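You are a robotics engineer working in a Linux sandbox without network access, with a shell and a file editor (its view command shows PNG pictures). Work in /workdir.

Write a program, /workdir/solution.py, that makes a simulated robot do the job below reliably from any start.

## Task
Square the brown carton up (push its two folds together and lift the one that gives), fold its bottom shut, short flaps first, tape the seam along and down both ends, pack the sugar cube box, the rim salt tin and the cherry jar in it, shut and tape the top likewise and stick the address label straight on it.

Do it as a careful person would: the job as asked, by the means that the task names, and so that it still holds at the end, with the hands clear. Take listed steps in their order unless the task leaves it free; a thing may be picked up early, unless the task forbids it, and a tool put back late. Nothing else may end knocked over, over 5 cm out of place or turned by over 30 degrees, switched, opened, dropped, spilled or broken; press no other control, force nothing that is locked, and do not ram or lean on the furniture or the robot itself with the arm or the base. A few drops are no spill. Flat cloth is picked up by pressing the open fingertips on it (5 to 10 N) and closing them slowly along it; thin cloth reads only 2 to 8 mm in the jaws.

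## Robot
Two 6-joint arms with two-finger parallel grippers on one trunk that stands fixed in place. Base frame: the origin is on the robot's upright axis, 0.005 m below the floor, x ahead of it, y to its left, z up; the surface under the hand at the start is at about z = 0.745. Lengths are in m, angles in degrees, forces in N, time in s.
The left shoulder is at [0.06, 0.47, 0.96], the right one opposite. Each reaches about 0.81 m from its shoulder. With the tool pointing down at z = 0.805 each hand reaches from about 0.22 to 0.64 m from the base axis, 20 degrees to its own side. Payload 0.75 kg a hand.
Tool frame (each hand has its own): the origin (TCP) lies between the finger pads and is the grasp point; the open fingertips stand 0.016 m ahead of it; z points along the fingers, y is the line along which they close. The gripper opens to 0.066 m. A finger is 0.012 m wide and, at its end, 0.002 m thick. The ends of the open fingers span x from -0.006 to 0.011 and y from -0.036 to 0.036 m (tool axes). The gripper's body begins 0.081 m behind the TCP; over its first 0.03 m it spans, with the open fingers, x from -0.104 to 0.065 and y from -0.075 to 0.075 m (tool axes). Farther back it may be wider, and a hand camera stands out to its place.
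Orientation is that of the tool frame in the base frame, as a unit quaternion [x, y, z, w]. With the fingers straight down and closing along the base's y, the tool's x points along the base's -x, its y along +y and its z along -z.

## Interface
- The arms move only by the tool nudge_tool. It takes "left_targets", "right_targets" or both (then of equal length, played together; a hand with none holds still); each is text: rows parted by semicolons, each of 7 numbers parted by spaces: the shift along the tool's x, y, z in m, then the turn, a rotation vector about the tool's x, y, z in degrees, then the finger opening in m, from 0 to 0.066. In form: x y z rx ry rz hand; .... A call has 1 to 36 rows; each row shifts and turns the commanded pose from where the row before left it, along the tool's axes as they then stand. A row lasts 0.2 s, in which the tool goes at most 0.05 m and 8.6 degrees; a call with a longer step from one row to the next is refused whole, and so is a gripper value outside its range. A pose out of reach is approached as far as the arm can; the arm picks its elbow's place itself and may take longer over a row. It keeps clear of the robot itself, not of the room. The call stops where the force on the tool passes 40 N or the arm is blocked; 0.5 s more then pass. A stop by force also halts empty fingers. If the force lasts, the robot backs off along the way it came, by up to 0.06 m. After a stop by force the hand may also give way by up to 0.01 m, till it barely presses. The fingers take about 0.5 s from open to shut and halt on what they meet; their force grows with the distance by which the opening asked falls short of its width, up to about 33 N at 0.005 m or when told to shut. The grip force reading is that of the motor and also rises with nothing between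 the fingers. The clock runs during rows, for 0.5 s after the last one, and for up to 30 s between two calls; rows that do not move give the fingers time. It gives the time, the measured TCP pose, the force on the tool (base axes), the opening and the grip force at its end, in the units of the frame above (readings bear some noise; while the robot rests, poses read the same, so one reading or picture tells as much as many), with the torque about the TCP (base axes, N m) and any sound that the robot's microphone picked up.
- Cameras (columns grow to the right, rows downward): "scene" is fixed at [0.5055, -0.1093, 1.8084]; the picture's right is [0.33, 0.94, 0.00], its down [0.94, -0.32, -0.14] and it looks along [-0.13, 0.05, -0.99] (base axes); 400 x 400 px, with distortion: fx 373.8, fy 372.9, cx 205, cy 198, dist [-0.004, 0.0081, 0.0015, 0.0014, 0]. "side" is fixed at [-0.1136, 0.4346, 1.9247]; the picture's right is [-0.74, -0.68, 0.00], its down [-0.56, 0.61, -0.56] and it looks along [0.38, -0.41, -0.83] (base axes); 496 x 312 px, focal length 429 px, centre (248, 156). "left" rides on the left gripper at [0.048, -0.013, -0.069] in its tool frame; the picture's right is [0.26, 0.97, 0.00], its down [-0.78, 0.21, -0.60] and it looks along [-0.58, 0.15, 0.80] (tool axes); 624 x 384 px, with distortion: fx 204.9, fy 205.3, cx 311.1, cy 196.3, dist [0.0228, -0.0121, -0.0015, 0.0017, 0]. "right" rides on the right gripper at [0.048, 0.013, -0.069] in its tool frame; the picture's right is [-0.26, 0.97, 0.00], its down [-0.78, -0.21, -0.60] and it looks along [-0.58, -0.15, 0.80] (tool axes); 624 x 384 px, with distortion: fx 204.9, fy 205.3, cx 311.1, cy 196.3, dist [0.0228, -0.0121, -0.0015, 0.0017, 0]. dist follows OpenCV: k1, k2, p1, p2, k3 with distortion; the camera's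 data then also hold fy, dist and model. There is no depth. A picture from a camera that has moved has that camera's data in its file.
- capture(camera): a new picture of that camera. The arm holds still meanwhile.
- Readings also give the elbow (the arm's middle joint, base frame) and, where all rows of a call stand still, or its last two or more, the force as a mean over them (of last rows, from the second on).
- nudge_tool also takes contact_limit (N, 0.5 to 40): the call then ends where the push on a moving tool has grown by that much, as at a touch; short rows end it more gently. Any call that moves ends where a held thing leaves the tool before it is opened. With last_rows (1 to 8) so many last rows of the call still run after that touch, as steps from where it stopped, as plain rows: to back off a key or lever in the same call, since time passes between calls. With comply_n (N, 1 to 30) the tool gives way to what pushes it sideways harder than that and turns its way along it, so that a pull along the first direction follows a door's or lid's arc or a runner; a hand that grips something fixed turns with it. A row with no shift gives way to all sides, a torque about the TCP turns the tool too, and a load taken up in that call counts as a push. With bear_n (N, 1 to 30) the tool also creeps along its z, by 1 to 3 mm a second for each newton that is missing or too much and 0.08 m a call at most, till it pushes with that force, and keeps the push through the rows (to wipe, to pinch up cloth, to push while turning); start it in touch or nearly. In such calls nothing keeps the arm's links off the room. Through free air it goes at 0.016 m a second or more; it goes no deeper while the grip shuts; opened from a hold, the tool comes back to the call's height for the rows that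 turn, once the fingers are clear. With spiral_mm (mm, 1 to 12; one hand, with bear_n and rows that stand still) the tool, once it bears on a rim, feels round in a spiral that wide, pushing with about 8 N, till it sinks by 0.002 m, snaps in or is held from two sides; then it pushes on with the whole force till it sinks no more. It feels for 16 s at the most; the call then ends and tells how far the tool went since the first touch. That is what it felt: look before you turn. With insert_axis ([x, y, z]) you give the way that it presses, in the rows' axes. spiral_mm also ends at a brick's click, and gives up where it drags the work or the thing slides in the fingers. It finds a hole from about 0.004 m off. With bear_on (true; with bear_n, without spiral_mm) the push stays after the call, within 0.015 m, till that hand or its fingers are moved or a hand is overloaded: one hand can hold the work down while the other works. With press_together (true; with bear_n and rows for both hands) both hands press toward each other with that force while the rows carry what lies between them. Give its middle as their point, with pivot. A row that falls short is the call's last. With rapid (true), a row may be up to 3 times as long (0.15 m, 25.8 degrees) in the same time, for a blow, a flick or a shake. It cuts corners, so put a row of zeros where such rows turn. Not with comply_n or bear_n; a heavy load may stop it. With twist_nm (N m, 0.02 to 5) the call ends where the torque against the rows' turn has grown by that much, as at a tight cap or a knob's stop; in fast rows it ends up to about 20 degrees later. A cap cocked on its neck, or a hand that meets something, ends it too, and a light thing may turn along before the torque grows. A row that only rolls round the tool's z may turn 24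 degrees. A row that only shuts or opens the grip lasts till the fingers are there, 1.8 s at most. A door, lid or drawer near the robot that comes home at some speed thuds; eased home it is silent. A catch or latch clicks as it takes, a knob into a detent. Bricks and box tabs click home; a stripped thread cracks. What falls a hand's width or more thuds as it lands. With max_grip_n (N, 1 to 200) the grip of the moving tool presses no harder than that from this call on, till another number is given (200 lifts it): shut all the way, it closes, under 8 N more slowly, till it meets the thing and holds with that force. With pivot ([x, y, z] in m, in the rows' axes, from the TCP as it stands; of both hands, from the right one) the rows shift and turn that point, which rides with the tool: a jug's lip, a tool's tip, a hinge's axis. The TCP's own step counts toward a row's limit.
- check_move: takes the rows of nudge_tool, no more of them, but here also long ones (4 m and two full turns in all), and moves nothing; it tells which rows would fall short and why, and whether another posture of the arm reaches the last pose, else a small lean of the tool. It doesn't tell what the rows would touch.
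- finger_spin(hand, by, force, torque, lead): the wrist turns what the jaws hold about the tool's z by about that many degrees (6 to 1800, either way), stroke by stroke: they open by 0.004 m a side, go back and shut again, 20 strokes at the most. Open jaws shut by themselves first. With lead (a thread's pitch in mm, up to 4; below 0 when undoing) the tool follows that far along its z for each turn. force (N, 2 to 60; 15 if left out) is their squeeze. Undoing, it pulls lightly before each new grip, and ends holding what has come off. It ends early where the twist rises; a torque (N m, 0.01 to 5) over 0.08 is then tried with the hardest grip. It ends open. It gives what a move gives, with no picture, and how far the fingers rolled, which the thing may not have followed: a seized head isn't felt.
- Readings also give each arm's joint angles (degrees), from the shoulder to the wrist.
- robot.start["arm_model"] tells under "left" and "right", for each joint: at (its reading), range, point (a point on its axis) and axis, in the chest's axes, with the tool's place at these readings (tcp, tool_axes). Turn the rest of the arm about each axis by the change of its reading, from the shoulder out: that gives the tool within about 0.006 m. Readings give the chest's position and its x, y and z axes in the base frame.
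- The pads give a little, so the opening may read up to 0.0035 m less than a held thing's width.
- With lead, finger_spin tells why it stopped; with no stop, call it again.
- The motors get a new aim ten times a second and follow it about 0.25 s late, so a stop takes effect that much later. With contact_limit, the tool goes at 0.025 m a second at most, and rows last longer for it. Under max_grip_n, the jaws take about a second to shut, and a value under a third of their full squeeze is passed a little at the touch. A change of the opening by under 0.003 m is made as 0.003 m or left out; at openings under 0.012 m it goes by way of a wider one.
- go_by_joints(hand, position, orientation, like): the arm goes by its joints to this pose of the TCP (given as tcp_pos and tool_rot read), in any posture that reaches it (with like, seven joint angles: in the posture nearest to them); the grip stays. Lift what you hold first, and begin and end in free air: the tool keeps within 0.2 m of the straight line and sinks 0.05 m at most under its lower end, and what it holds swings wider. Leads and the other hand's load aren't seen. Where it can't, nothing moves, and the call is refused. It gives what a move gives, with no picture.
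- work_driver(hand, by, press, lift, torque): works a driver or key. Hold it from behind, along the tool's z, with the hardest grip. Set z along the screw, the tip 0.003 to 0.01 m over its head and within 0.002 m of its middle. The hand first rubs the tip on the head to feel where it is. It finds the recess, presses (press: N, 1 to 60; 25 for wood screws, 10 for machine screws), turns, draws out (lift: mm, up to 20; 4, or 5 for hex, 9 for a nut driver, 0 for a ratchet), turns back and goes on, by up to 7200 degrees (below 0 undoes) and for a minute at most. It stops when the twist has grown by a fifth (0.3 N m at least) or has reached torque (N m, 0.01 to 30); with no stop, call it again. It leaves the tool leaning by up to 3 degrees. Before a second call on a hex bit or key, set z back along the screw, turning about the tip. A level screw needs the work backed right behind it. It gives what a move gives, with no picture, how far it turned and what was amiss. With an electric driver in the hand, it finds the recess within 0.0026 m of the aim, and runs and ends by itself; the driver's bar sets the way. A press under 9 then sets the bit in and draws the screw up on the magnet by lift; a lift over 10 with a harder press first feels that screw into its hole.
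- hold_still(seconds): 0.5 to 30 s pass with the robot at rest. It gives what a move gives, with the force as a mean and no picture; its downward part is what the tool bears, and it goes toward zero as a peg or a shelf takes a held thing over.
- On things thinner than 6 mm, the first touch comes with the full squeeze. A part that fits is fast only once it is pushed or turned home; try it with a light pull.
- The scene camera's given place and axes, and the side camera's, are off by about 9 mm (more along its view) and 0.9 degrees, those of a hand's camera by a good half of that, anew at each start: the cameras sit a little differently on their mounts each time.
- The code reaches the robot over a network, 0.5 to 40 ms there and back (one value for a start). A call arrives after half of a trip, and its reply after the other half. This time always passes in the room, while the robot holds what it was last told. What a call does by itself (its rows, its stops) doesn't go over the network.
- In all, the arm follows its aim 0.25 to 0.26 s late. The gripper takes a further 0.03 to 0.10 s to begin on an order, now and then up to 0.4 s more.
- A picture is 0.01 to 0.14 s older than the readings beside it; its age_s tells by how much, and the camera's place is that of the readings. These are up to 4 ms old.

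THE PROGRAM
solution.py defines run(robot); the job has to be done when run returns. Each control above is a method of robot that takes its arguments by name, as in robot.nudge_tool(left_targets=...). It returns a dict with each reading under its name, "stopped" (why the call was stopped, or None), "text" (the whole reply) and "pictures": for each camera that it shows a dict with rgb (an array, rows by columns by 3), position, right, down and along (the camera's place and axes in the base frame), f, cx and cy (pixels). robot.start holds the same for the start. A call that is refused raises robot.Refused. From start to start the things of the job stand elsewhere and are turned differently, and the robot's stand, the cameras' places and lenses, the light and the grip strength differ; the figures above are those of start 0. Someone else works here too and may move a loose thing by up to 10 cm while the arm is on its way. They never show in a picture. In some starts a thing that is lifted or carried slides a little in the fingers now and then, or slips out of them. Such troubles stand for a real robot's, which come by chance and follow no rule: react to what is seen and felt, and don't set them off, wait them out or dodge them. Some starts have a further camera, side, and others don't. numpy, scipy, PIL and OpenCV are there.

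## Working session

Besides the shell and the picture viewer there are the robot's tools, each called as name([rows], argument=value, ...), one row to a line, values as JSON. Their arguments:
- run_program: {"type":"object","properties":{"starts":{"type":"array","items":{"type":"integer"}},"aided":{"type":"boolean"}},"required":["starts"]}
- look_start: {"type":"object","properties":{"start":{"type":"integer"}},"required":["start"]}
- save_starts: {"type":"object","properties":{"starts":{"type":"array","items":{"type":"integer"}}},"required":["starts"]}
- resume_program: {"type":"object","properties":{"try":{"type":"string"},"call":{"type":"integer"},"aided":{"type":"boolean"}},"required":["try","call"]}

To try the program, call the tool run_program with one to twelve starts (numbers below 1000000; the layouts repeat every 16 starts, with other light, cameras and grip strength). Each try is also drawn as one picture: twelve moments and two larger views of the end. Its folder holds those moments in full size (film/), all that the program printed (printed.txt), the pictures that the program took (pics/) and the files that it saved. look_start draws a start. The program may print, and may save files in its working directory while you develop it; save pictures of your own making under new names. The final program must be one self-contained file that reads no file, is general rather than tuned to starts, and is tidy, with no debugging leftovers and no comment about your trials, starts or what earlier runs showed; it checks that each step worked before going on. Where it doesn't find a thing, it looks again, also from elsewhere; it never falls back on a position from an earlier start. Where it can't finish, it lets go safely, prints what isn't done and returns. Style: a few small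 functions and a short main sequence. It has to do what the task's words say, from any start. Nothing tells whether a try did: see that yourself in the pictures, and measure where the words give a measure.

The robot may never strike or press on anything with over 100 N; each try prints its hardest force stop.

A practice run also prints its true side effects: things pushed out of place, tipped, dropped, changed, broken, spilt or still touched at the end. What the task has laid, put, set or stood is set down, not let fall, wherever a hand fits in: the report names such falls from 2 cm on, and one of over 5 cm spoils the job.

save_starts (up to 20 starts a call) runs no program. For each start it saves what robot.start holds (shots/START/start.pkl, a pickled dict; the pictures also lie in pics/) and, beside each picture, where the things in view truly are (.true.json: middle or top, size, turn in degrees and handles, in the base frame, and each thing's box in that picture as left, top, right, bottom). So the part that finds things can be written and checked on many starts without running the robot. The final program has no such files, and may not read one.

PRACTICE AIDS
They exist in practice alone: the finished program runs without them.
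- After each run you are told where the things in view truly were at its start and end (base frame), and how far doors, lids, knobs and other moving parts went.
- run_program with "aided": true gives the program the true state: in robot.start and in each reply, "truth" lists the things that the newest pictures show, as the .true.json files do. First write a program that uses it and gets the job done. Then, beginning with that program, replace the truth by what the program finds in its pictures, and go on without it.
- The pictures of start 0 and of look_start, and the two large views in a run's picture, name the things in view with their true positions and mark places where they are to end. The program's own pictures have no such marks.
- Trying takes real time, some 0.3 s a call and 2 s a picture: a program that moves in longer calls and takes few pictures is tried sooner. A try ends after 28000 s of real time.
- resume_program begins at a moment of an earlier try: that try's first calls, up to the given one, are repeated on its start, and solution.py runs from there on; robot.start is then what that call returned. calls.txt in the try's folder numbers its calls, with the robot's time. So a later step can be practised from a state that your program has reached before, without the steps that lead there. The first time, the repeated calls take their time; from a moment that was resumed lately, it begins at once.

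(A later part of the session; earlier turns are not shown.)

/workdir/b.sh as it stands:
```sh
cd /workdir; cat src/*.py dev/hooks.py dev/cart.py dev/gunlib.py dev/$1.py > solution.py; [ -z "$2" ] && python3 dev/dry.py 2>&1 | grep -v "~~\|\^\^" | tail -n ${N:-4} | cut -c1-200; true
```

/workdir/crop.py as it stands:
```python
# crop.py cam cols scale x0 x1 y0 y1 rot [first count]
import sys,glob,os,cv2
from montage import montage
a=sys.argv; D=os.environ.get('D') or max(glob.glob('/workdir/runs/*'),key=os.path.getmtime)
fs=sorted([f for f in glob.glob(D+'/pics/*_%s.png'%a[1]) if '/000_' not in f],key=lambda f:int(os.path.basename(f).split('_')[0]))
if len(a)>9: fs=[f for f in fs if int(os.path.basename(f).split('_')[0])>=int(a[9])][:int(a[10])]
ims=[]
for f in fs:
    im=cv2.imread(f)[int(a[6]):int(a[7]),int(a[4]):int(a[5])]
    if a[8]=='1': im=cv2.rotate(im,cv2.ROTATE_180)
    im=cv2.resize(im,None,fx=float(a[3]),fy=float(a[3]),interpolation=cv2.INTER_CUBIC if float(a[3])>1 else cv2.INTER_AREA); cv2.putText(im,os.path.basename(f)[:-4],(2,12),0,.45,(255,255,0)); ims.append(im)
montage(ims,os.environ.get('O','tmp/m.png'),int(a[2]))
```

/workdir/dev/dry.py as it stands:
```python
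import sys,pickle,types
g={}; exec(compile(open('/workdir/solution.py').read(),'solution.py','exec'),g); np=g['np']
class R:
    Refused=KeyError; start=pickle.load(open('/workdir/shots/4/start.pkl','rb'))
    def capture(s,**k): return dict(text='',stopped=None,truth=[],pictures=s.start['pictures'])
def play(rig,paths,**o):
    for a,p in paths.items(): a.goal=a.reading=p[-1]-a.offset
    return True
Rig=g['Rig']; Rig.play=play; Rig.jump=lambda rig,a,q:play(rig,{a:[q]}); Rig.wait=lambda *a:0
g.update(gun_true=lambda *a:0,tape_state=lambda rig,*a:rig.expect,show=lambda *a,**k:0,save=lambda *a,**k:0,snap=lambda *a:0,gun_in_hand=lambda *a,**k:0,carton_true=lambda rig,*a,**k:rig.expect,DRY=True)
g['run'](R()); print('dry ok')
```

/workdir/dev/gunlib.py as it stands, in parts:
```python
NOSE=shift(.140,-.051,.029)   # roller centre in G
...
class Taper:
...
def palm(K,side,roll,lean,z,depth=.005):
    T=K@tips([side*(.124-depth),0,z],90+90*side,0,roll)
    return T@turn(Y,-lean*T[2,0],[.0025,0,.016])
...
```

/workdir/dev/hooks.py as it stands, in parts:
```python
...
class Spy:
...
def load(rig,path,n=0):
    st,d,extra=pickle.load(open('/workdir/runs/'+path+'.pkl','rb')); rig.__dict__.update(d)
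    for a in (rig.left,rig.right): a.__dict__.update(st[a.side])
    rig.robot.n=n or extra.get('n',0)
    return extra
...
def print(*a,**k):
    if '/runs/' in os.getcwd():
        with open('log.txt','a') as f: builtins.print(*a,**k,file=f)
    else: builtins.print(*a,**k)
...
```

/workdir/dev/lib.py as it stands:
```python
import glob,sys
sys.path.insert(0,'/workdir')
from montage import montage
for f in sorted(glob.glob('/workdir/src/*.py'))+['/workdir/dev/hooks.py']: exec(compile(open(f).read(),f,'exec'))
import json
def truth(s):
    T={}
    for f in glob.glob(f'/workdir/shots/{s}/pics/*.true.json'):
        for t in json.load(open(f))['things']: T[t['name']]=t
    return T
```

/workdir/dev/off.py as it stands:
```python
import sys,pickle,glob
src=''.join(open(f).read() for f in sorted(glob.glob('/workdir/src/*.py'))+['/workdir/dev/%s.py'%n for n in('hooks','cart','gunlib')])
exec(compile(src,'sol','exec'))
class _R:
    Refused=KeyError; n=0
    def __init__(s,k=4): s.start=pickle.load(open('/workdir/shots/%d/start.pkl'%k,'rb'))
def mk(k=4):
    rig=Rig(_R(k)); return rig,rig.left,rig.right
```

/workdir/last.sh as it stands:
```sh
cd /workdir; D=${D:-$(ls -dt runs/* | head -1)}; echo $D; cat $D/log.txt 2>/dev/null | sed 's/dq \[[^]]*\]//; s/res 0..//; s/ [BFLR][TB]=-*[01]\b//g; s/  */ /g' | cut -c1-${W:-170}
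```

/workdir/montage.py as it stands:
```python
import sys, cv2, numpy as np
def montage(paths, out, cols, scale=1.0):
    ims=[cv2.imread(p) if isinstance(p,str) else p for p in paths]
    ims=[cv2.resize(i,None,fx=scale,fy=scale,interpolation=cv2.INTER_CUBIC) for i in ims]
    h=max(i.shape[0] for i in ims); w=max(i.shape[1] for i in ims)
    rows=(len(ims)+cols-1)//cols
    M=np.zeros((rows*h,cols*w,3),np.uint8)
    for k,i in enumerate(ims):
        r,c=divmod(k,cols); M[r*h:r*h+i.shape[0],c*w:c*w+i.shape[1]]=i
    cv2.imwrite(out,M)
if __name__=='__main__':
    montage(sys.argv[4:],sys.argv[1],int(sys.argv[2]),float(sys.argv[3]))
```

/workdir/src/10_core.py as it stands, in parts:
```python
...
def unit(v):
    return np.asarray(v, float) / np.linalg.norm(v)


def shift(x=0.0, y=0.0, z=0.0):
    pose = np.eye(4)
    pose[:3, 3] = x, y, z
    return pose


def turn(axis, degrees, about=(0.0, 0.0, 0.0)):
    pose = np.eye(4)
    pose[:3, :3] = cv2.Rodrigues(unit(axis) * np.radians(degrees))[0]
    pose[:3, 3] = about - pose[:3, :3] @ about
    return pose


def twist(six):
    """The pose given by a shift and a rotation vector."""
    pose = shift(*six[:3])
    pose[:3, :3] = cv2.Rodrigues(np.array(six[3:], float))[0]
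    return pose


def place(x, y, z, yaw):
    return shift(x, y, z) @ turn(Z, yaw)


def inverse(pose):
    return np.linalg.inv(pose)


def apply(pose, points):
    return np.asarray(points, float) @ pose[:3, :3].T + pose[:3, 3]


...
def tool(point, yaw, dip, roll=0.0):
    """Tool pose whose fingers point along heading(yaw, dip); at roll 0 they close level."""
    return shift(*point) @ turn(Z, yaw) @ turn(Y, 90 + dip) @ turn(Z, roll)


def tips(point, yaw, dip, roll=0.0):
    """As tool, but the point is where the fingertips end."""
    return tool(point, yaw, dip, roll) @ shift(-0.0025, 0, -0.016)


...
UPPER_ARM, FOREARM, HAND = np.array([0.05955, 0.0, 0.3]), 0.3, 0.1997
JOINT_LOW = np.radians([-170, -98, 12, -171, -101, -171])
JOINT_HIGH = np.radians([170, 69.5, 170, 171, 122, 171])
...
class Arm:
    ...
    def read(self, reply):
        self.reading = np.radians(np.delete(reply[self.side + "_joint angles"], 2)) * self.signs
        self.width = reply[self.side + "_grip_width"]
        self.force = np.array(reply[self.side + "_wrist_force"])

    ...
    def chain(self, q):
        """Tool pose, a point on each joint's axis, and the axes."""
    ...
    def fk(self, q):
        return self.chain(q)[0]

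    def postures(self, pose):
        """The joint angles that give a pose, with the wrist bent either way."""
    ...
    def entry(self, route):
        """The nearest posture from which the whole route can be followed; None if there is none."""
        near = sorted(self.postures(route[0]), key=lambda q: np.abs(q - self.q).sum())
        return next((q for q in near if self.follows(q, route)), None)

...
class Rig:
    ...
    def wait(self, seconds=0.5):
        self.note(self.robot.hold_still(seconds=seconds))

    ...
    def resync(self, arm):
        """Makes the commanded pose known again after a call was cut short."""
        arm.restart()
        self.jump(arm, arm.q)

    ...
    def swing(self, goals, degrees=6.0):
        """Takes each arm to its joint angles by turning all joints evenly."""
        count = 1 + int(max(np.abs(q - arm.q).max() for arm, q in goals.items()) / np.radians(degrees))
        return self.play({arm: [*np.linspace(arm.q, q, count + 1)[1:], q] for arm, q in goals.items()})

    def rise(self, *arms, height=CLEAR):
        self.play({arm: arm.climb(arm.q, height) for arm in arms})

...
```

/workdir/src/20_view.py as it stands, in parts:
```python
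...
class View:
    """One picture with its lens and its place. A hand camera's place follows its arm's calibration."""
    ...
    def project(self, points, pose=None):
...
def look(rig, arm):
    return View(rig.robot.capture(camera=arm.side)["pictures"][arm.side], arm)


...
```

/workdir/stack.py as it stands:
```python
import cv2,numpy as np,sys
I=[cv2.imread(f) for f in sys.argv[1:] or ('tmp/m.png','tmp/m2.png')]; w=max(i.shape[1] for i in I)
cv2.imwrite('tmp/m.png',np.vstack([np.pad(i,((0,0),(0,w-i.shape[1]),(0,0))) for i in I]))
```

resume_program(try="054_start4", call=200, aided=true)

```text
start 4: the program ran to its end; ended at 362 s after 49 calls; force stops 0; side effects: none; picture: runs/055_start4/film.png
truly, at the start (base frame, m): brown carton middle [0.401, -0.137, 0.744], turned -88.0 degrees; sugar cube box middle [0.337, 0.19, 0.759], turned 132.0 degrees; brown carton inside top [0.352, -0.139, 0.831], turned -88.0 degrees; rim salt tin middle [0.296, 0.061, 0.759], turned 123.0 degrees; cherry jar middle [0.429, 0.044, 0.772], turned 159.0 degrees; address label middle [0.541, 0.134, 0.817], turned -113.0 degrees; brown carton left bottom flap middle [0.305, -0.105, 0.751], turned to 0.0 degrees (shut 90.0, open 0.0); brown carton front bottom flap middle [0.302, -0.14, 0.744], turned to 0.0 degrees (shut 90.0, open 0.0); brown carton left wall middle [0.4, -0.102, 0.751], turned to 2.0 degrees (shut 90.0, open 0.0); brown carton back bottom flap middle [0.307, -0.31, 0.754], turned to 0.0 degrees (shut 90.0, open 0.0); brown carton back wall middle [0.406, -0.307, 0.754], turned to 178.0 degrees (shut 90.0, open 0.0); brown carton left top flap middle [0.495, -0.099, 0.751], turned to 0.0 degrees (shut 90.0, open 0.0);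 label feeder middle [0.565, 0.123, 0.78], turned -113.0 degrees; brown carton front top flap middle [0.5, -0.134, 0.744], turned to 0.0 degrees (shut 90.0, open 0.0); brown carton back top flap middle [0.505, -0.304, 0.754], turned to 0.0 degrees (shut 90.0, open 0.0)
truly, at the end (base frame, m): brown carton middle [0.328, -0.253, 0.884], turned -49.0 degrees; sugar cube box middle [0.337, 0.19, 0.759], turned 132.0 degrees; brown carton inside top [0.393, -0.196, 0.933], turned -49.0 degrees; rim salt tin middle [0.296, 0.061, 0.759], turned 123.0 degrees; cherry jar middle [0.436, 0.049, 0.772], turned 161.0 degrees; address label middle [0.416, -0.156, 0.941], turned -138.0 degrees; brown carton back bottom flap middle [0.422, -0.162, 0.939], turned to 90.2 degrees (shut 90.0, open 0.0); brown carton left bottom flap middle [0.341, -0.134, 0.936], turned to 90.0 degrees (shut 90.0, open 0.0); brown carton front bottom flap middle [0.361, -0.225, 0.939], turned to 90.1 degrees (shut 90.0, open 0.0); brown carton left wall middle [0.311, -0.102, 0.884], turned to 92.0 degrees (shut 90.0, open 0.0); brown carton right bottom flap middle [0.442, -0.254, 0.936], turned to 90.0 degrees (shut 90.0, open 0.0); brown carton back wall middle [0.454, -0.134, 0.884], turned to 88.0 degrees (shut 90.0, open 0.0); brown carton right wall middle [0.472, -0.285, 0.884], turned to 92.0 degrees (shut 90.0, open 0.0); brown carton left top flap middle [0.311, -0.102, 0.789], turned to -0.0 degrees (shut 90.0, open 0.0); brown carton back top flap middle [0.455, -0.133, 0.785], turned to -0.9 degrees (shut 90.0, open 0.0); brown carton right top flap middle [0.472, -0.285, 0.789], turned to -0.0 degrees (shut 90.0, open 0.0)
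truly, parts that move: brown carton left bottom flap turns from 90 (shut) to 0 (open) degrees: 0 at the start, 0 to 90 on the way, 90 at the end; brown carton front bottom flap turns from 90 (shut) to 0 (open) degrees: 0 at the start, 0 to 90.2 on the way, 90.1 at the end; brown carton left wall turns from 90 (shut) to 0 (open) degrees: 2 at the start, 2 to 92 on the way, 92 at the end; brown carton back bottom flap turns from 90 (shut) to 0 (open) degrees: 0 at the start, 0 to 90.3 on the way, 90.2 at the end; brown carton back wall turns from 90 (shut) to 0 (open) degrees: 178 at the start, 88 to 178 on the way, 88 at the end; brown carton left top flap turns from 90 (shut) to 0 (open) degrees: 0 at the start, 0 to 0 on the way, -0 at the end; brown carton front top flap turns from 90 (shut) to 0 (open) degrees: 0 at the start, 0 to 2 on the way, 1.7 at the end; brown carton back top flap turns from 90 (shut) to 0 (open) degrees: 0 at the start, -0.9 to 0 on the way, -0.9 at the end
```

```bash
cd /workdir && ./last.sh | sed 's/\[0.076, 0.114, 0.0\]//'; D=$(ls -dt runs/* | head -1); python3 crop.py right 4 .8 120 520 0 260 1; O=tmp/m2.png python3 crop.py left 2 .8 0 624 0 384 1; python3 stack.py
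```

```text
runs/055_start4
 label [0.426, -0.165, 1.001] -138.0 34 [0.972, 1.03]  0 w 0.0004 []
#207 l at [ 0.394 -0.132 1.003] err [-1. 0.2 0.7] F [ 1. -1. 4.] w 0.0004
 label [0.425, -0.165, 0.973] -138.0 35 [0.944, 1.003]  0 w 0.0004 []
#210 l at [ 0.385 -0.122 0.975] err [-0.7 -0.3 -2. ] F [ 9. -17. -7.] w 0.0004
 label [0.421, -0.159, 0.958] -138.0 18 [0.941, 0.975]  0 w 0.0004 []
#213 l at [ 0.382 -0.118 0.959] err [-0. 0.4 0.2] F [ 2. -2. 4.] w 0.0004
 label [0.418, -0.156, 0.95] -138.0 5 [0.941, 0.959]  0 w 0.0004 []
#217 r at [ 0.451 -0.193 0.959] err [-0. -0.3 0.8] F [ 1. -1. 16.] w 0.0400
 label [0.419, -0.156, 0.95] -138.0 5 [0.941, 0.959]  0 w 0.0004 []
#221 r at [ 0.433 -0.171 0.959] err [0.3 1.6 1.3] F [11. 6. 20.] w 0.0400
 label [0.418, -0.156, 0.95] -138.0 6 [0.941, 0.958]  0 w 0.0004 []
SAVED tack at call 223
 label [0.418, -0.155, 0.946] -138.0 8 [0.941, 0.952]  0 w 0.0122 []
 label [0.418, -0.155, 0.944] -138.0 6 [0.941, 0.947]  0 w 0.0122 []
 label [0.418, -0.155, 0.944] -138.0 6 [0.941, 0.947]  0 w 0.0122 []
#236 r at [ 0.416 -0.153 0.959] err [-0.5 0.8 1. ] F [ 4. 2. 16.] w 0.0400
 label [0.417, -0.155, 0.941] -138.0 0 [0.941, 0.942]  0 w 0.0122 []
#240 r at [ 0.4 -0.132 0.959] err [-0. 2.1 1. ] F [ 0. -1. 14.] w 0.0400
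 label [0.417, -0.155, 0.941] -138.0 0 [0.941, 0.942]  0 w 0.0122 []
#244 r at [ 0.386 -0.118 0.959] err [-0.9 2. 1.3] F [-5. -5. 12.] w 0.0400
 label [0.417, -0.156, 0.941] -138.0 0 [0.941, 0.942]  0 w 0.0122 []
 label [0.416, -0.156, 0.941] -138.0 0 [0.941, 0.942]  0 w 0.0122 []
[ 0.42 -0.157 0.942] -138.66605104002966
SAVED stuck at call 249
```

View /workdir/tmp/m.png

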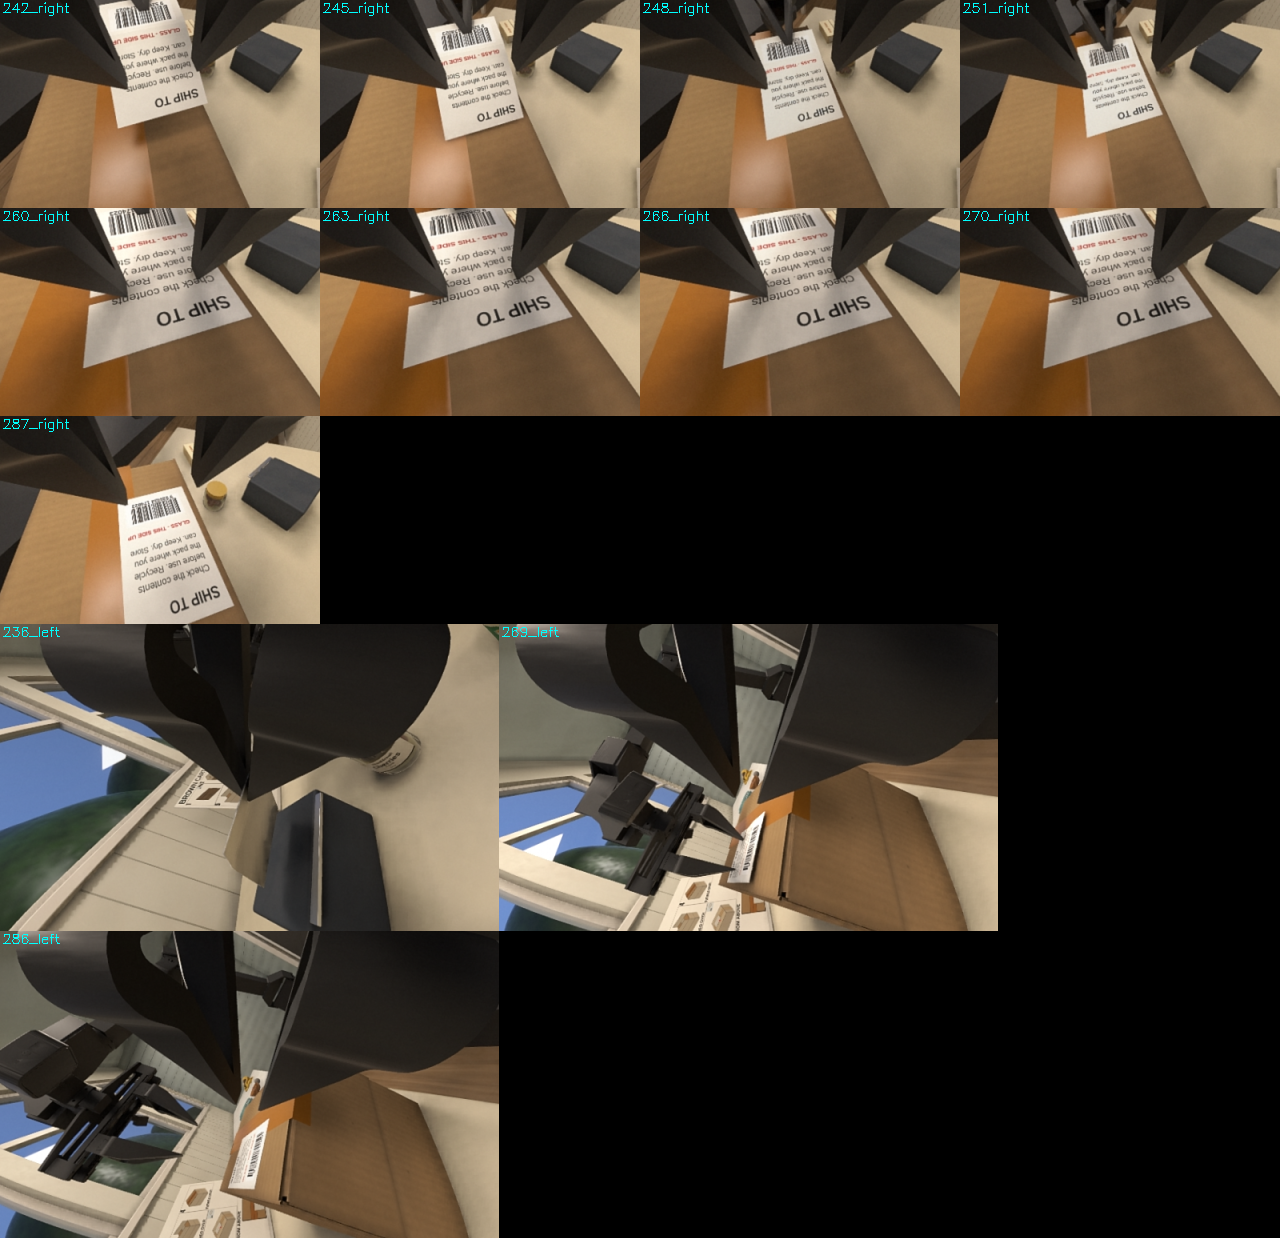

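View /workdir/runs/035_start4/hand.png

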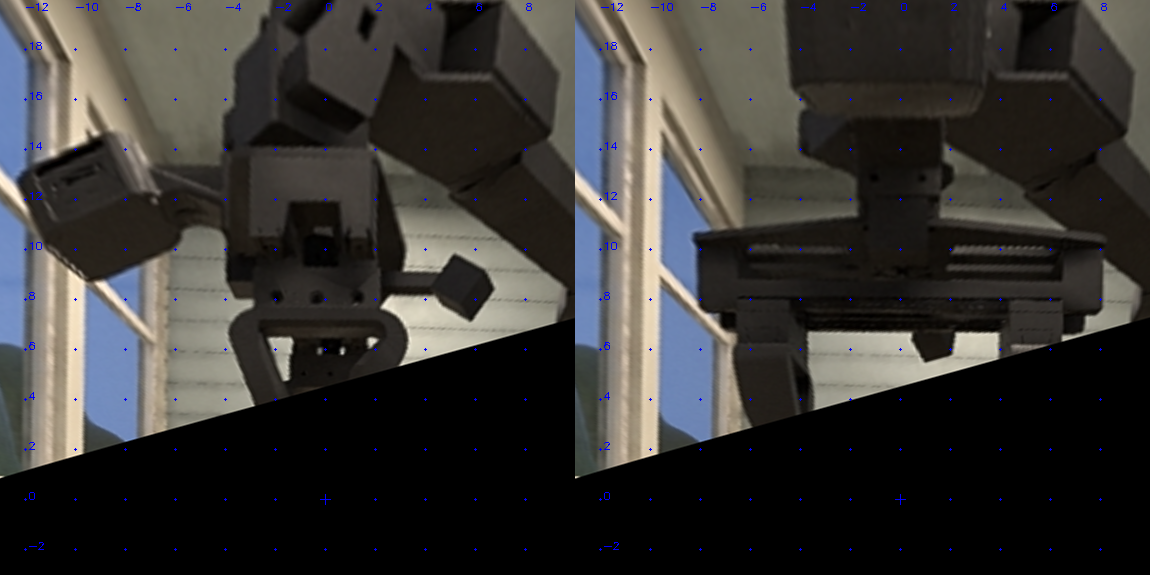

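```bash
cd /workdir && cat > tmp/f.py <<'E'
exec(open('dev/off.py').read())
rig,L,R=mk(4); table=.738
def hand_balls(side,w):
    b=[(x*(hw-r),y*(w/2+r),.016-s,r) for s,hw,r in ((.003,.008,.002),(.02,.014,.006),(.04,.02,.011),(.07,.031,.014)) for x in(-1,1) for y in(-1,1)]
    b+=[(x,y,-.09,.015) for x in(-.01,.01) for y in np.linspace(-.06,.06,6)]
    b+=[(.054,.013 if side=='right' else -.013,-.084,.015),(-.085,0,-.117,.03),(-.005,0,-.125,.033),(-.005,0,-.165,.033),(0,0,-.2,.035)]
    return np.array(b)
def base_clear(a,T,w=.06):
    b=hand_balls(a.side,w); p=apply(T,b[:,:3]); d=np.c_[p[:,0]-.18,p[:,2]-.84]
    return (np.linalg.norm(np.maximum(d,0),axis=1)+np.minimum(d.max(1),0)-b[:,3]).min()
hold=inverse(NOSE)@turn(Y,-21,[-.033,0,.022])@tips([-.032,-.019,.020],0,56,180)
def ok(a,rt): return a.entry(rt) is not None and min(base_clear(a,T) for T in rt)>.008
def tape_ok(K):
    g=Taper(rig,K,hold).g
    return any(ok(R,[g(.16,.02,f),g(W,.02,f,-4.5),g(W,H,100,-3),g(.09,H,82,0,-7),g(-.122,H,80,0,-7),g(-.14,.064,25),g(-W,.025,22,4.5)]) for f in (102,118))
def left_ok(K):
    return ok(L,[K@tips([-.03,.066,.058],-35,32,-30)]) and ok(L,[K@tips([-.05,0,.058],-28,40)]) and ok(L,[K@shift(-.085,.087,.056)@turn(X,a)@tips([0,0,.058],0,8) for a in (0,70)]) and ok(L,[K@tips([-.06,0,.05],0,50)])
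def flip_ok(x,y,yaw):
    Ks=[place(x,y,table+np.interp(a,[0,40,120,180],[.142,.185,.14,.06]),yaw)@turn(X,a) for a in range(0,181,10)]
    return all(any(ok(a,[palm(Ks[0],s,r,12,-.025,-.02)]+[palm(k,s,r,12,-.025) for k in Ks]+[palm(Ks[-1],s,r,12,-.025,-.015)]) for r in (180,195,165,205)) for a,s in((L,-1),(R,1)))
for x in (.45,.43,.41,.39,.37,.35,.33):
    s='%.2f '%x
    for yaw in (-55,-62,-70,-78):
        s+=' | '
        for y in (-.12,-.16,-.2,-.24,-.28):
            Ks=[place(x,y,table+h,yaw) for h in (.142,.06)]
            s+=''.join(c if v else '.' for c,v in zip('TtLF',[tape_ok(Ks[0]),tape_ok(Ks[1]),all(map(left_ok,Ks)),flip_ok(x,y,yaw)]))+' '
    print(s)
E
time python3 tmp/f.py
```

```text
0.45  | ..L. ..L. Tt.. Tt.. Tt..  | ..L. .... .... Tt.. Tt..  | ...F ...F ...F ...F Tt.F  | ...F ...F ...F ...F ...F 
0.43  | ..L. ..L. TtL. Tt.. Tt..  | ..LF ..LF ...F Tt.F Tt..  | ..LF ...F ...F ...F Tt.F  | ...F ...F ...F ...F ...F 
0.41  | ..L. ..L. TtL. Tt.. Tt..  | ..LF ..LF ...F Tt.F Tt..  | ..LF ...F ...F ...F Tt.F  | ...F ...F ...F ...F ...F 
0.39  | ..L. ..L. TtL. Tt.. Tt..  | ..LF ..LF ..LF Tt.F Tt.F  | ..LF ..LF ...F ...F Tt.F  | ..LF ...F ...F ...F ...F 
0.37  | ..L. ..L. TtL. TtL. Tt..  | ..L. ..L. ..L. Tt.. Tt..  | ..LF ..LF ...F ...F Tt.F  | ..LF ...F ...F ...F ...F 
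0.35  | ..L. ..L. TtL. TtL. Tt..  | ..L. ..L. ..L. TtL. Tt..  | ..LF ..LF ..LF ...F Tt.F  | ..LF ..LF ...F ...F ...F 
0.33  | ..L. ..L. TtL. TtL. Tt..  | ..L. ..L. ..L. TtL. Tt..  | ..L. ..L. ..L. .... Tt..  | ..LF ..LF ...F ...F ...F 
real	0m7.724s
user	0m7.452s
sys	0m0.146s
```

```bash
cd /workdir && sed -i '/^for x in (.45/,$d' tmp/f.py && cp tmp/f.py tmp/f0.py && cat >> tmp/f.py <<'E'
JOINT_LOW[:]=-9; JOINT_HIGH[:]=9
for x,y,yaw in ((.39,-.16,-62),(.39,-.18,-75),(.39,-.18,-30),(.39,-.18,0)):
  K=place(x,y,table+.06,yaw); print(x,y,yaw)
  g=Taper(rig,K,hold).g
  for p in [(W,.02,102,-4.5),(.09,H,82,0,-7),(-.122,H,80,0,-7),(-.14,.064,25),(-W,.025,22,4.5)]:
    T=g(*p); print('  ',p[:3],T[:3,3].round(2),[np.degrees(q).round(0) for q in R.postures(T)][:1],'%.3f'%np.linalg.norm(T[:3,3]-HAND*T[:3,2]-R.shoulder))
K=place(.41,-.24,table+.06,-62)
for T in [K@tips([-.03,.066,.058],-35,32,-30),K@tips([-.05,0,.058],-28,40),K@shift(-.085,.087,.056)@tips([0,0,.058],0,8),K@tips([-.06,0,.05],0,50)]: print('%.3f'%np.linalg.norm(T[:3,3]-HAND*T[:3,2]-L.shoulder))
E
python3 tmp/f.py
```

```text
0.39 -0.16 -62
   (0.1365, 0.02, 102) [ 0.49 -0.34  0.99] [array([  3.,   5., 108.,  46.,  53., -49.])] 0.404
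   (0.09, 0.0705, 82) [ 0.44 -0.24  1.04] [array([ 37.,  -5., 106., -17.,  46.,  15.])] 0.409
   (-0.122, 0.0705, 80) [ 0.33 -0.05  1.04] [array([ 68.,  13.,  84., -32.,  64.,  46.])] 0.487
   (-0.14, 0.064, 25) [0.25 0.1  0.97] [] 0.653
   (-0.1365, 0.025, 22) [0.26 0.1  0.92] [] 0.653
0.39 -0.18 -75
   (0.1365, 0.02, 102) [ 0.44 -0.37  0.99] [array([ -0.,  -7., 122.,  46.,  45., -43.])] 0.345
   (0.09, 0.0705, 82) [ 0.42 -0.27  1.04] [array([ 39.,  -9., 110., -27.,  51.,  34.])] 0.393
   (-0.122, 0.0705, 80) [ 0.36 -0.06  1.04] [array([ 66.,  17.,  77., -34.,  72.,  55.])] 0.508
   (-0.14, 0.064, 25) [0.31 0.11 0.97] [] 0.701
   (-0.1365, 0.025, 22) [0.32 0.1  0.92] [] 0.701
0.39 -0.18 -30
   (0.1365, 0.02, 102) [ 0.56 -0.28  0.99] [array([  6.,  34.,  63.,  42.,  83., -59.])] 0.545
   (0.09, 0.0705, 82) [ 0.47 -0.23  1.04] [array([ 25.,   3.,  97.,  17.,  47., -45.])] 0.443
   (-0.122, 0.0705, 80) [ 0.28 -0.12  1.04] [array([ 62.,  -9., 111., -14.,  44.,   6.])] 0.389
   (-0.14, 0.064, 25) [ 0.14 -0.03  0.97] [array([105.,  25.,  99., -69.,  84.,  49.])] 0.435
   (-0.1365, 0.025, 22) [ 0.14 -0.03  0.92] [array([105.,  35., 100., -75.,  89.,  59.])] 0.432
0.39 -0.18 0
   (0.1365, 0.02, 102) [ 0.59 -0.18  0.99] [] 0.655
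   (0.09, 0.0705, 82) [ 0.49 -0.18  1.04] [array([ 24.,  16.,  80.,  31.,  65., -77.])] 0.501
   (-0.122, 0.0705, 80) [ 0.27 -0.18  1.04] [array([ 45., -19., 121.,  24.,  49., -59.])] 0.350
   (-0.14, 0.064, 25) [ 0.1  -0.18  0.97] [array([123.,  -9., 148., -80.,  72.,  62.])] 0.224
   (-0.1365, 0.025, 22) [ 0.1  -0.18  0.92] [array([124.,  11., 150., -88.,  79.,  83.])] 0.213
0.631
0.600
0.497
0.598
```

```bash
cd /workdir && python3 - <<'E'
exec(open('dev/lib.py').read())
ims=[]
for s in range(16):
    im=cv2.imread(f'shots/{s}/pics/000_left.png'); T={t['name']:t for t in json.load(open(f'shots/{s}/pics/000_left.true.json'))['things']}
    for n in ('sugar cube box','rim salt tin','cherry jar'):
        if n in T:
            b=T[n]['box']; c=((b[0]+b[2])/2,(b[1]+b[3])/2); p=cv2.resize(cv2.getRectSubPix(im,(76,76),c),None,fx=1.7,fy=1.7,interpolation=cv2.INTER_CUBIC)
        else: p=np.zeros((129,129,3),np.uint8)
        ims.append(p)
montage(ims,'tmp/m.png',12)
E
```

```text
(no output)
```

View /workdir/tmp/m.png

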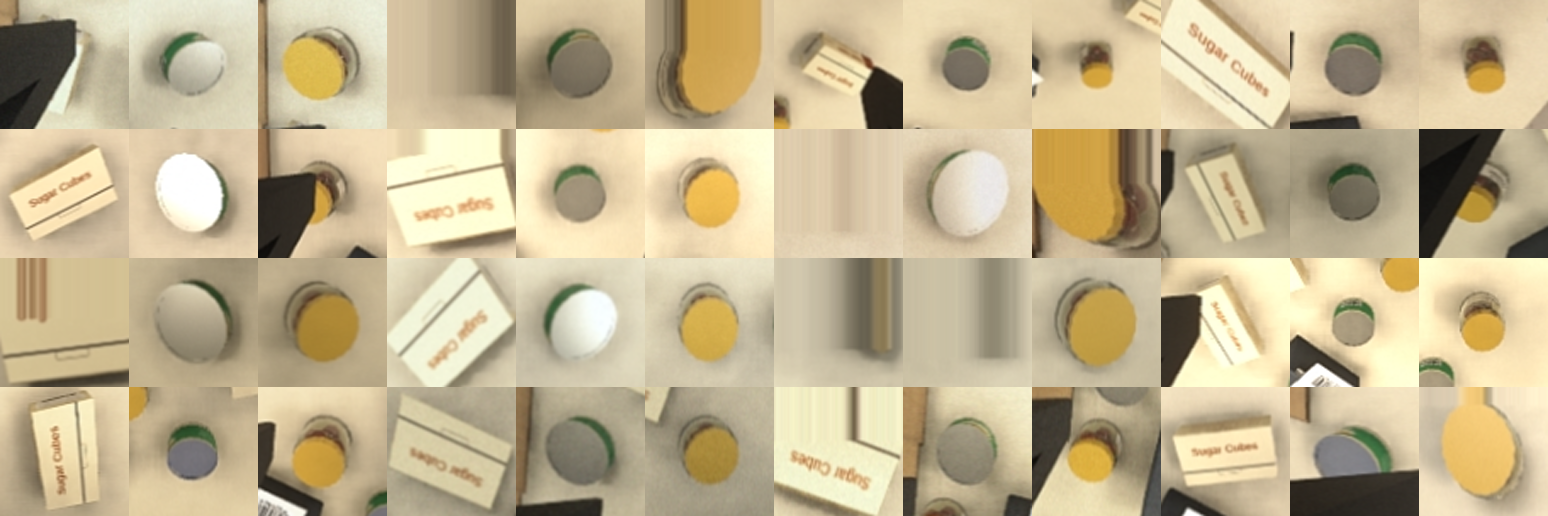

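```bash
cd /workdir && cat > dev/design.py <<'E'
exec(open('dev/off.py').read())
rig,L,R=mk(4); st=rig.robot.start; rng=np.random.default_rng(1)
V={a:View(st['pictures'][a.side],a) for a in (L,R)}
free={a:cv2.erode((V[a].rgb[...,1]>70).astype(np.uint8)|(np.arange(384)[:,None]<135),np.ones((9,9))) for a in (L,R)}
for a in (L,R):
    m=np.zeros((384,624))
    for s in range(16): m+=cv2.imread(f'shots/{s}/pics/000_{a.side}.png')[...,1]<70
    free[a]=cv2.erode((m<11).astype(np.uint8),np.ones((9,9)))
c=np.array([[-.142,-.29,0],[.142,-.29,0],[.142,.12,0],[-.142,.12,0]]); P=[];T=[]
for a,b in zip(c,np.roll(c,1,0)):
    for t in np.linspace(.05,.95,10): P.append(a+t*(b-a)); T.append(unit(b-a))
P,T=np.array(P),np.array(T)
Cs=[place(.25,-.17,.74,0),place(.485,-.22,.74,0),place(.38,-.08,.74,-5),place(.38,-.26,.74,-12)]
def seen(a,pose,pts):
    uv=V[a].project(pts,pose); z=apply(inverse(pose),pts)[:,2]; ok=(z>.05)&(uv>5).all(1)&(uv<[618,378]).all(1); u=np.clip(uv,0,[623,383]).astype(int); return ok&(free[a][u[:,1],u[:,0]]>0)
def cam(a,q,x): return a.fk(q+x[:6])@V[a].on_tool@twist(x[6:12])
def info(a,q):
    out=[]
    for C in Cs:
        def f(x): return V[a].project(apply(shift(*x[12:15])@C@turn(Z,np.degrees(x[15])),P),cam(a,q,x))
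        x=np.zeros(16); uv=f(x); t=V[a].project(apply(C,P+.001*T),cam(a,q,x))-uv; n=np.c_[t[:,1],-t[:,0]]; n/=np.linalg.norm(n,axis=1)[:,None]
        ok=seen(a,cam(a,q,x),apply(C,P))&(apply(C,P)[:,0]>.18); J=np.array([((f(e*1e-5)-uv)*n).sum(1)/1e-5 for e in np.eye(16)]).T[ok]
        Jn=J[:,6:12]*[.001,.001,.001,.003,.003,.003]; I=J.T@np.linalg.solve(np.eye(len(J))*.5+Jn@Jn.T,J)
        F=np.zeros((28,28)); i=np.r_[np.arange(12)+(12 if a is R else 0),24:28]; F[np.ix_(i,i)]=I; out.append(F)
    return np.array(out)
gx,gy=np.meshgrid(np.arange(.21,.7,.04),np.arange(-.08,.42,.04)); area={L:np.c_[gx.ravel(),gy.ravel(),.77+0*gx.ravel()]}
gx,gy=np.meshgrid(np.arange(.21,.72,.04),np.arange(-.8,-.3,.04)); area[R]=np.c_[gx.ravel(),gy.ravel(),.77+0*gx.ravel()]
cands={L:[],R:[]}
for a in (L,R):
    while len(cands[a])<350:
        p=(rng.integers(26,45)/100,rng.integers(2,25)/100 if a is L else -rng.integers(28,55)/100,rng.integers(96,112)/100,rng.integers(-9,4)*10 if a is L else rng.integers(-4,10)*10,rng.integers(3,11)*10,rng.integers(-3,4)*30)
        qs=[q for q in a.postures(tool(p[:3],*p[3:])) if q[4]>.2 and abs(q[3])<1.6 and abs(q[5])<2.2 and q[4]<1.95 and .5<q[2]<2.6 and q[1]>-.9]
        if qs: cands[a].append((p,info(a,qs[0]),seen(a,cam(a,qs[0],np.zeros(12)),area[a]),qs[0]))
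K=place(.38,-.17,.84,-45); work=[(L,K@tips([-.06,0,.08],0,45)),(L,K@tips([-.124,0,0],-20,10)),(L,tips([.38,-.04,.74],-90,70)),(L,tips([.4,.15,.76],-40,80)),(L,tips([.5,.12,.82],-10,20,90)),(R,K@tips([0,0,.06],0,90)),(R,K@tips([.124,0,0],150,10)),(R,tips([.38,-.45,.74],90,55)),(R,K@tips([-.1,0,.06],40,60,90)),(R,tips([.47,-.58,.76],0,56,170))]
Js=[]
for a,Tw in work:
    q=a.postures(Tw)[0]; p,pts,ax=a.chain(q); J=np.zeros((3,28)); o=12*(a is R); J[:,o:o+6]=np.cross(ax,p[:3,3]-pts).T; J[:,24:27]=-np.eye(3); Js.append(J)
Js=np.vstack(Js); prior=np.diag(1/np.r_[np.tile([.02,.012,.012,.06,.03,.03,.003,.003,.003,.009,.009,.009],2),1,1,.01,1]**2)
def cost(sel,v=False):
    F=prior+sum(cands[a][i][1] for a in sel for i in sel[a]); e=np.sqrt([np.trace(Js@np.linalg.solve(f,Js.T))/len(work) for f in F])*1e3
    cov=[np.mean(np.maximum(0,3-sum(cands[a][i][2]*1 for i in sel[a]))**2) for a in sel]
    if v: print(e,cov)
    return e.max()+e.mean()+sum(cov)
N=8; sel={a:list(range(N)) for a in (L,R)}
for it in range(3):
    for a in sel:
        for k in range(N):
            def c(i): sel[a][k]=i; return cost(sel)+9*(sel[a].count(i)>1)
            sel[a][k]=min(range(350),key=c)
    cost(sel,True)
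for a in sel:
    o=min(itertools.permutations(sel[a]),key=lambda p:sum(np.abs(cands[a][i][3]-cands[a][j][3]).max() for i,j in zip(p,p[1:])))
    print([tuple(float(v) if k<3 else int(v) for k,v in enumerate(cands[a][i][0])) for i in o])
    print(min(a.fk(q)[2,3] for i,j in zip(o,o[1:]) for q in np.linspace(cands[a][i][3],cands[a][j][3],9)),max(a.fk(q)[0,3] for i,j in zip(o,o[1:]) for q in np.linspace(cands[a][i][3],cands[a][j][3],9)))
E
OMP_NUM_THREADS=1 python3 dev/design.py
```

```text
[2.316 2.02  1.941 2.119] [np.float64(0.10650887573964497), np.float64(0.011834319526627219)]
[2.231 1.995 1.92  2.048] [np.float64(0.11834319526627218), np.float64(0.04142011834319527)]
[2.231 1.995 1.92  2.048] [np.float64(0.11834319526627218), np.float64(0.04142011834319527)]
[(0.37, 0.12, 1.1, -90, 90, -60), (0.3, 0.06, 1.03, -30, 80, -30), (0.26, 0.21, 1.02, -50, 90, -60), (0.27, 0.08, 1.03, -30, 30, 90), (0.39, 0.23, 1.09, -40, 100, 60), (0.26, 0.07, 0.96, -70, 80, 90), (0.43, 0.02, 0.97, -70, 50, 60), (0.38, 0.23, 0.98, -70, 50, -30)]
0.9586489065253654 0.4314366394994224
[(0.26, -0.53, 1.06, 20, 50, 0), (0.28, -0.44, 1.0, 90, 30, 90), (0.44, -0.33, 1.06, 50, 100, -60), (0.41, -0.37, 0.99, -10, 30, -90), (0.31, -0.31, 1.0, 0, 60, -30), (0.28, -0.28, 0.99, 20, 90, 30), (0.43, -0.46, 1.0, 0, 100, 90), (0.42, -0.34, 1.11, -40, 50, 30)]
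0.9891276180036284 0.4522744428685408
```

```bash
cd /workdir && cat > dev/e33.py <<'E'
SURVEY = [((0.37, 0.12, 1.1, -90, 90, -60), (0.42, -0.34, 1.11, -40, 50, 30)),
          ((0.3, 0.06, 1.03, -30, 80, -30), (0.43, -0.46, 1.0, 0, 100, 90)),
          ((0.26, 0.21, 1.02, -50, 90, -60), (0.28, -0.28, 0.99, 20, 90, 30)),
          ((0.27, 0.08, 1.03, -30, 30, 90), (0.31, -0.31, 1.0, 0, 60, -30)),
          ((0.39, 0.23, 1.09, -40, 100, 60), (0.41, -0.37, 0.99, -10, 30, -90)),
          ((0.26, 0.07, 0.96, -70, 80, 90), (0.44, -0.33, 1.06, 50, 100, -60)),
          ((0.43, 0.02, 0.97, -70, 50, 60), (0.28, -0.44, 1.0, 90, 30, 90)),
          ((0.38, 0.23, 0.98, -70, 50, -30), (0.26, -0.53, 1.06, 20, 50, 0))]
def run(robot):
    rig=Rig(Spy(robot)); L,R=rig.left,rig.right; rig.resync(L); rig.resync(R); views=[]
    for i,pair in enumerate(SURVEY):
        goals={a:a.postures(tool(p[:3],*p[3:]))[0] for a,p in zip((L,R),pair)}
        if i==0: rig.rise(L,R)
        rig.swing(goals); rig.wait()
        views+=[look(rig,L),look(rig,R)]
        if i in (1,7): views.append(View(rig.robot.capture(camera='scene')['pictures']['scene']))
    if 'DRY' not in globals(): pickle.dump(([dict(v.__dict__,arm=v.arm and v.arm.side) for v in views],rig.robot.T),open('views.pkl','wb'))
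E
sh b.sh e33
```

```text
  #16 capture None 
  #17 capture None 
  #18 capture None 
dry ok
```

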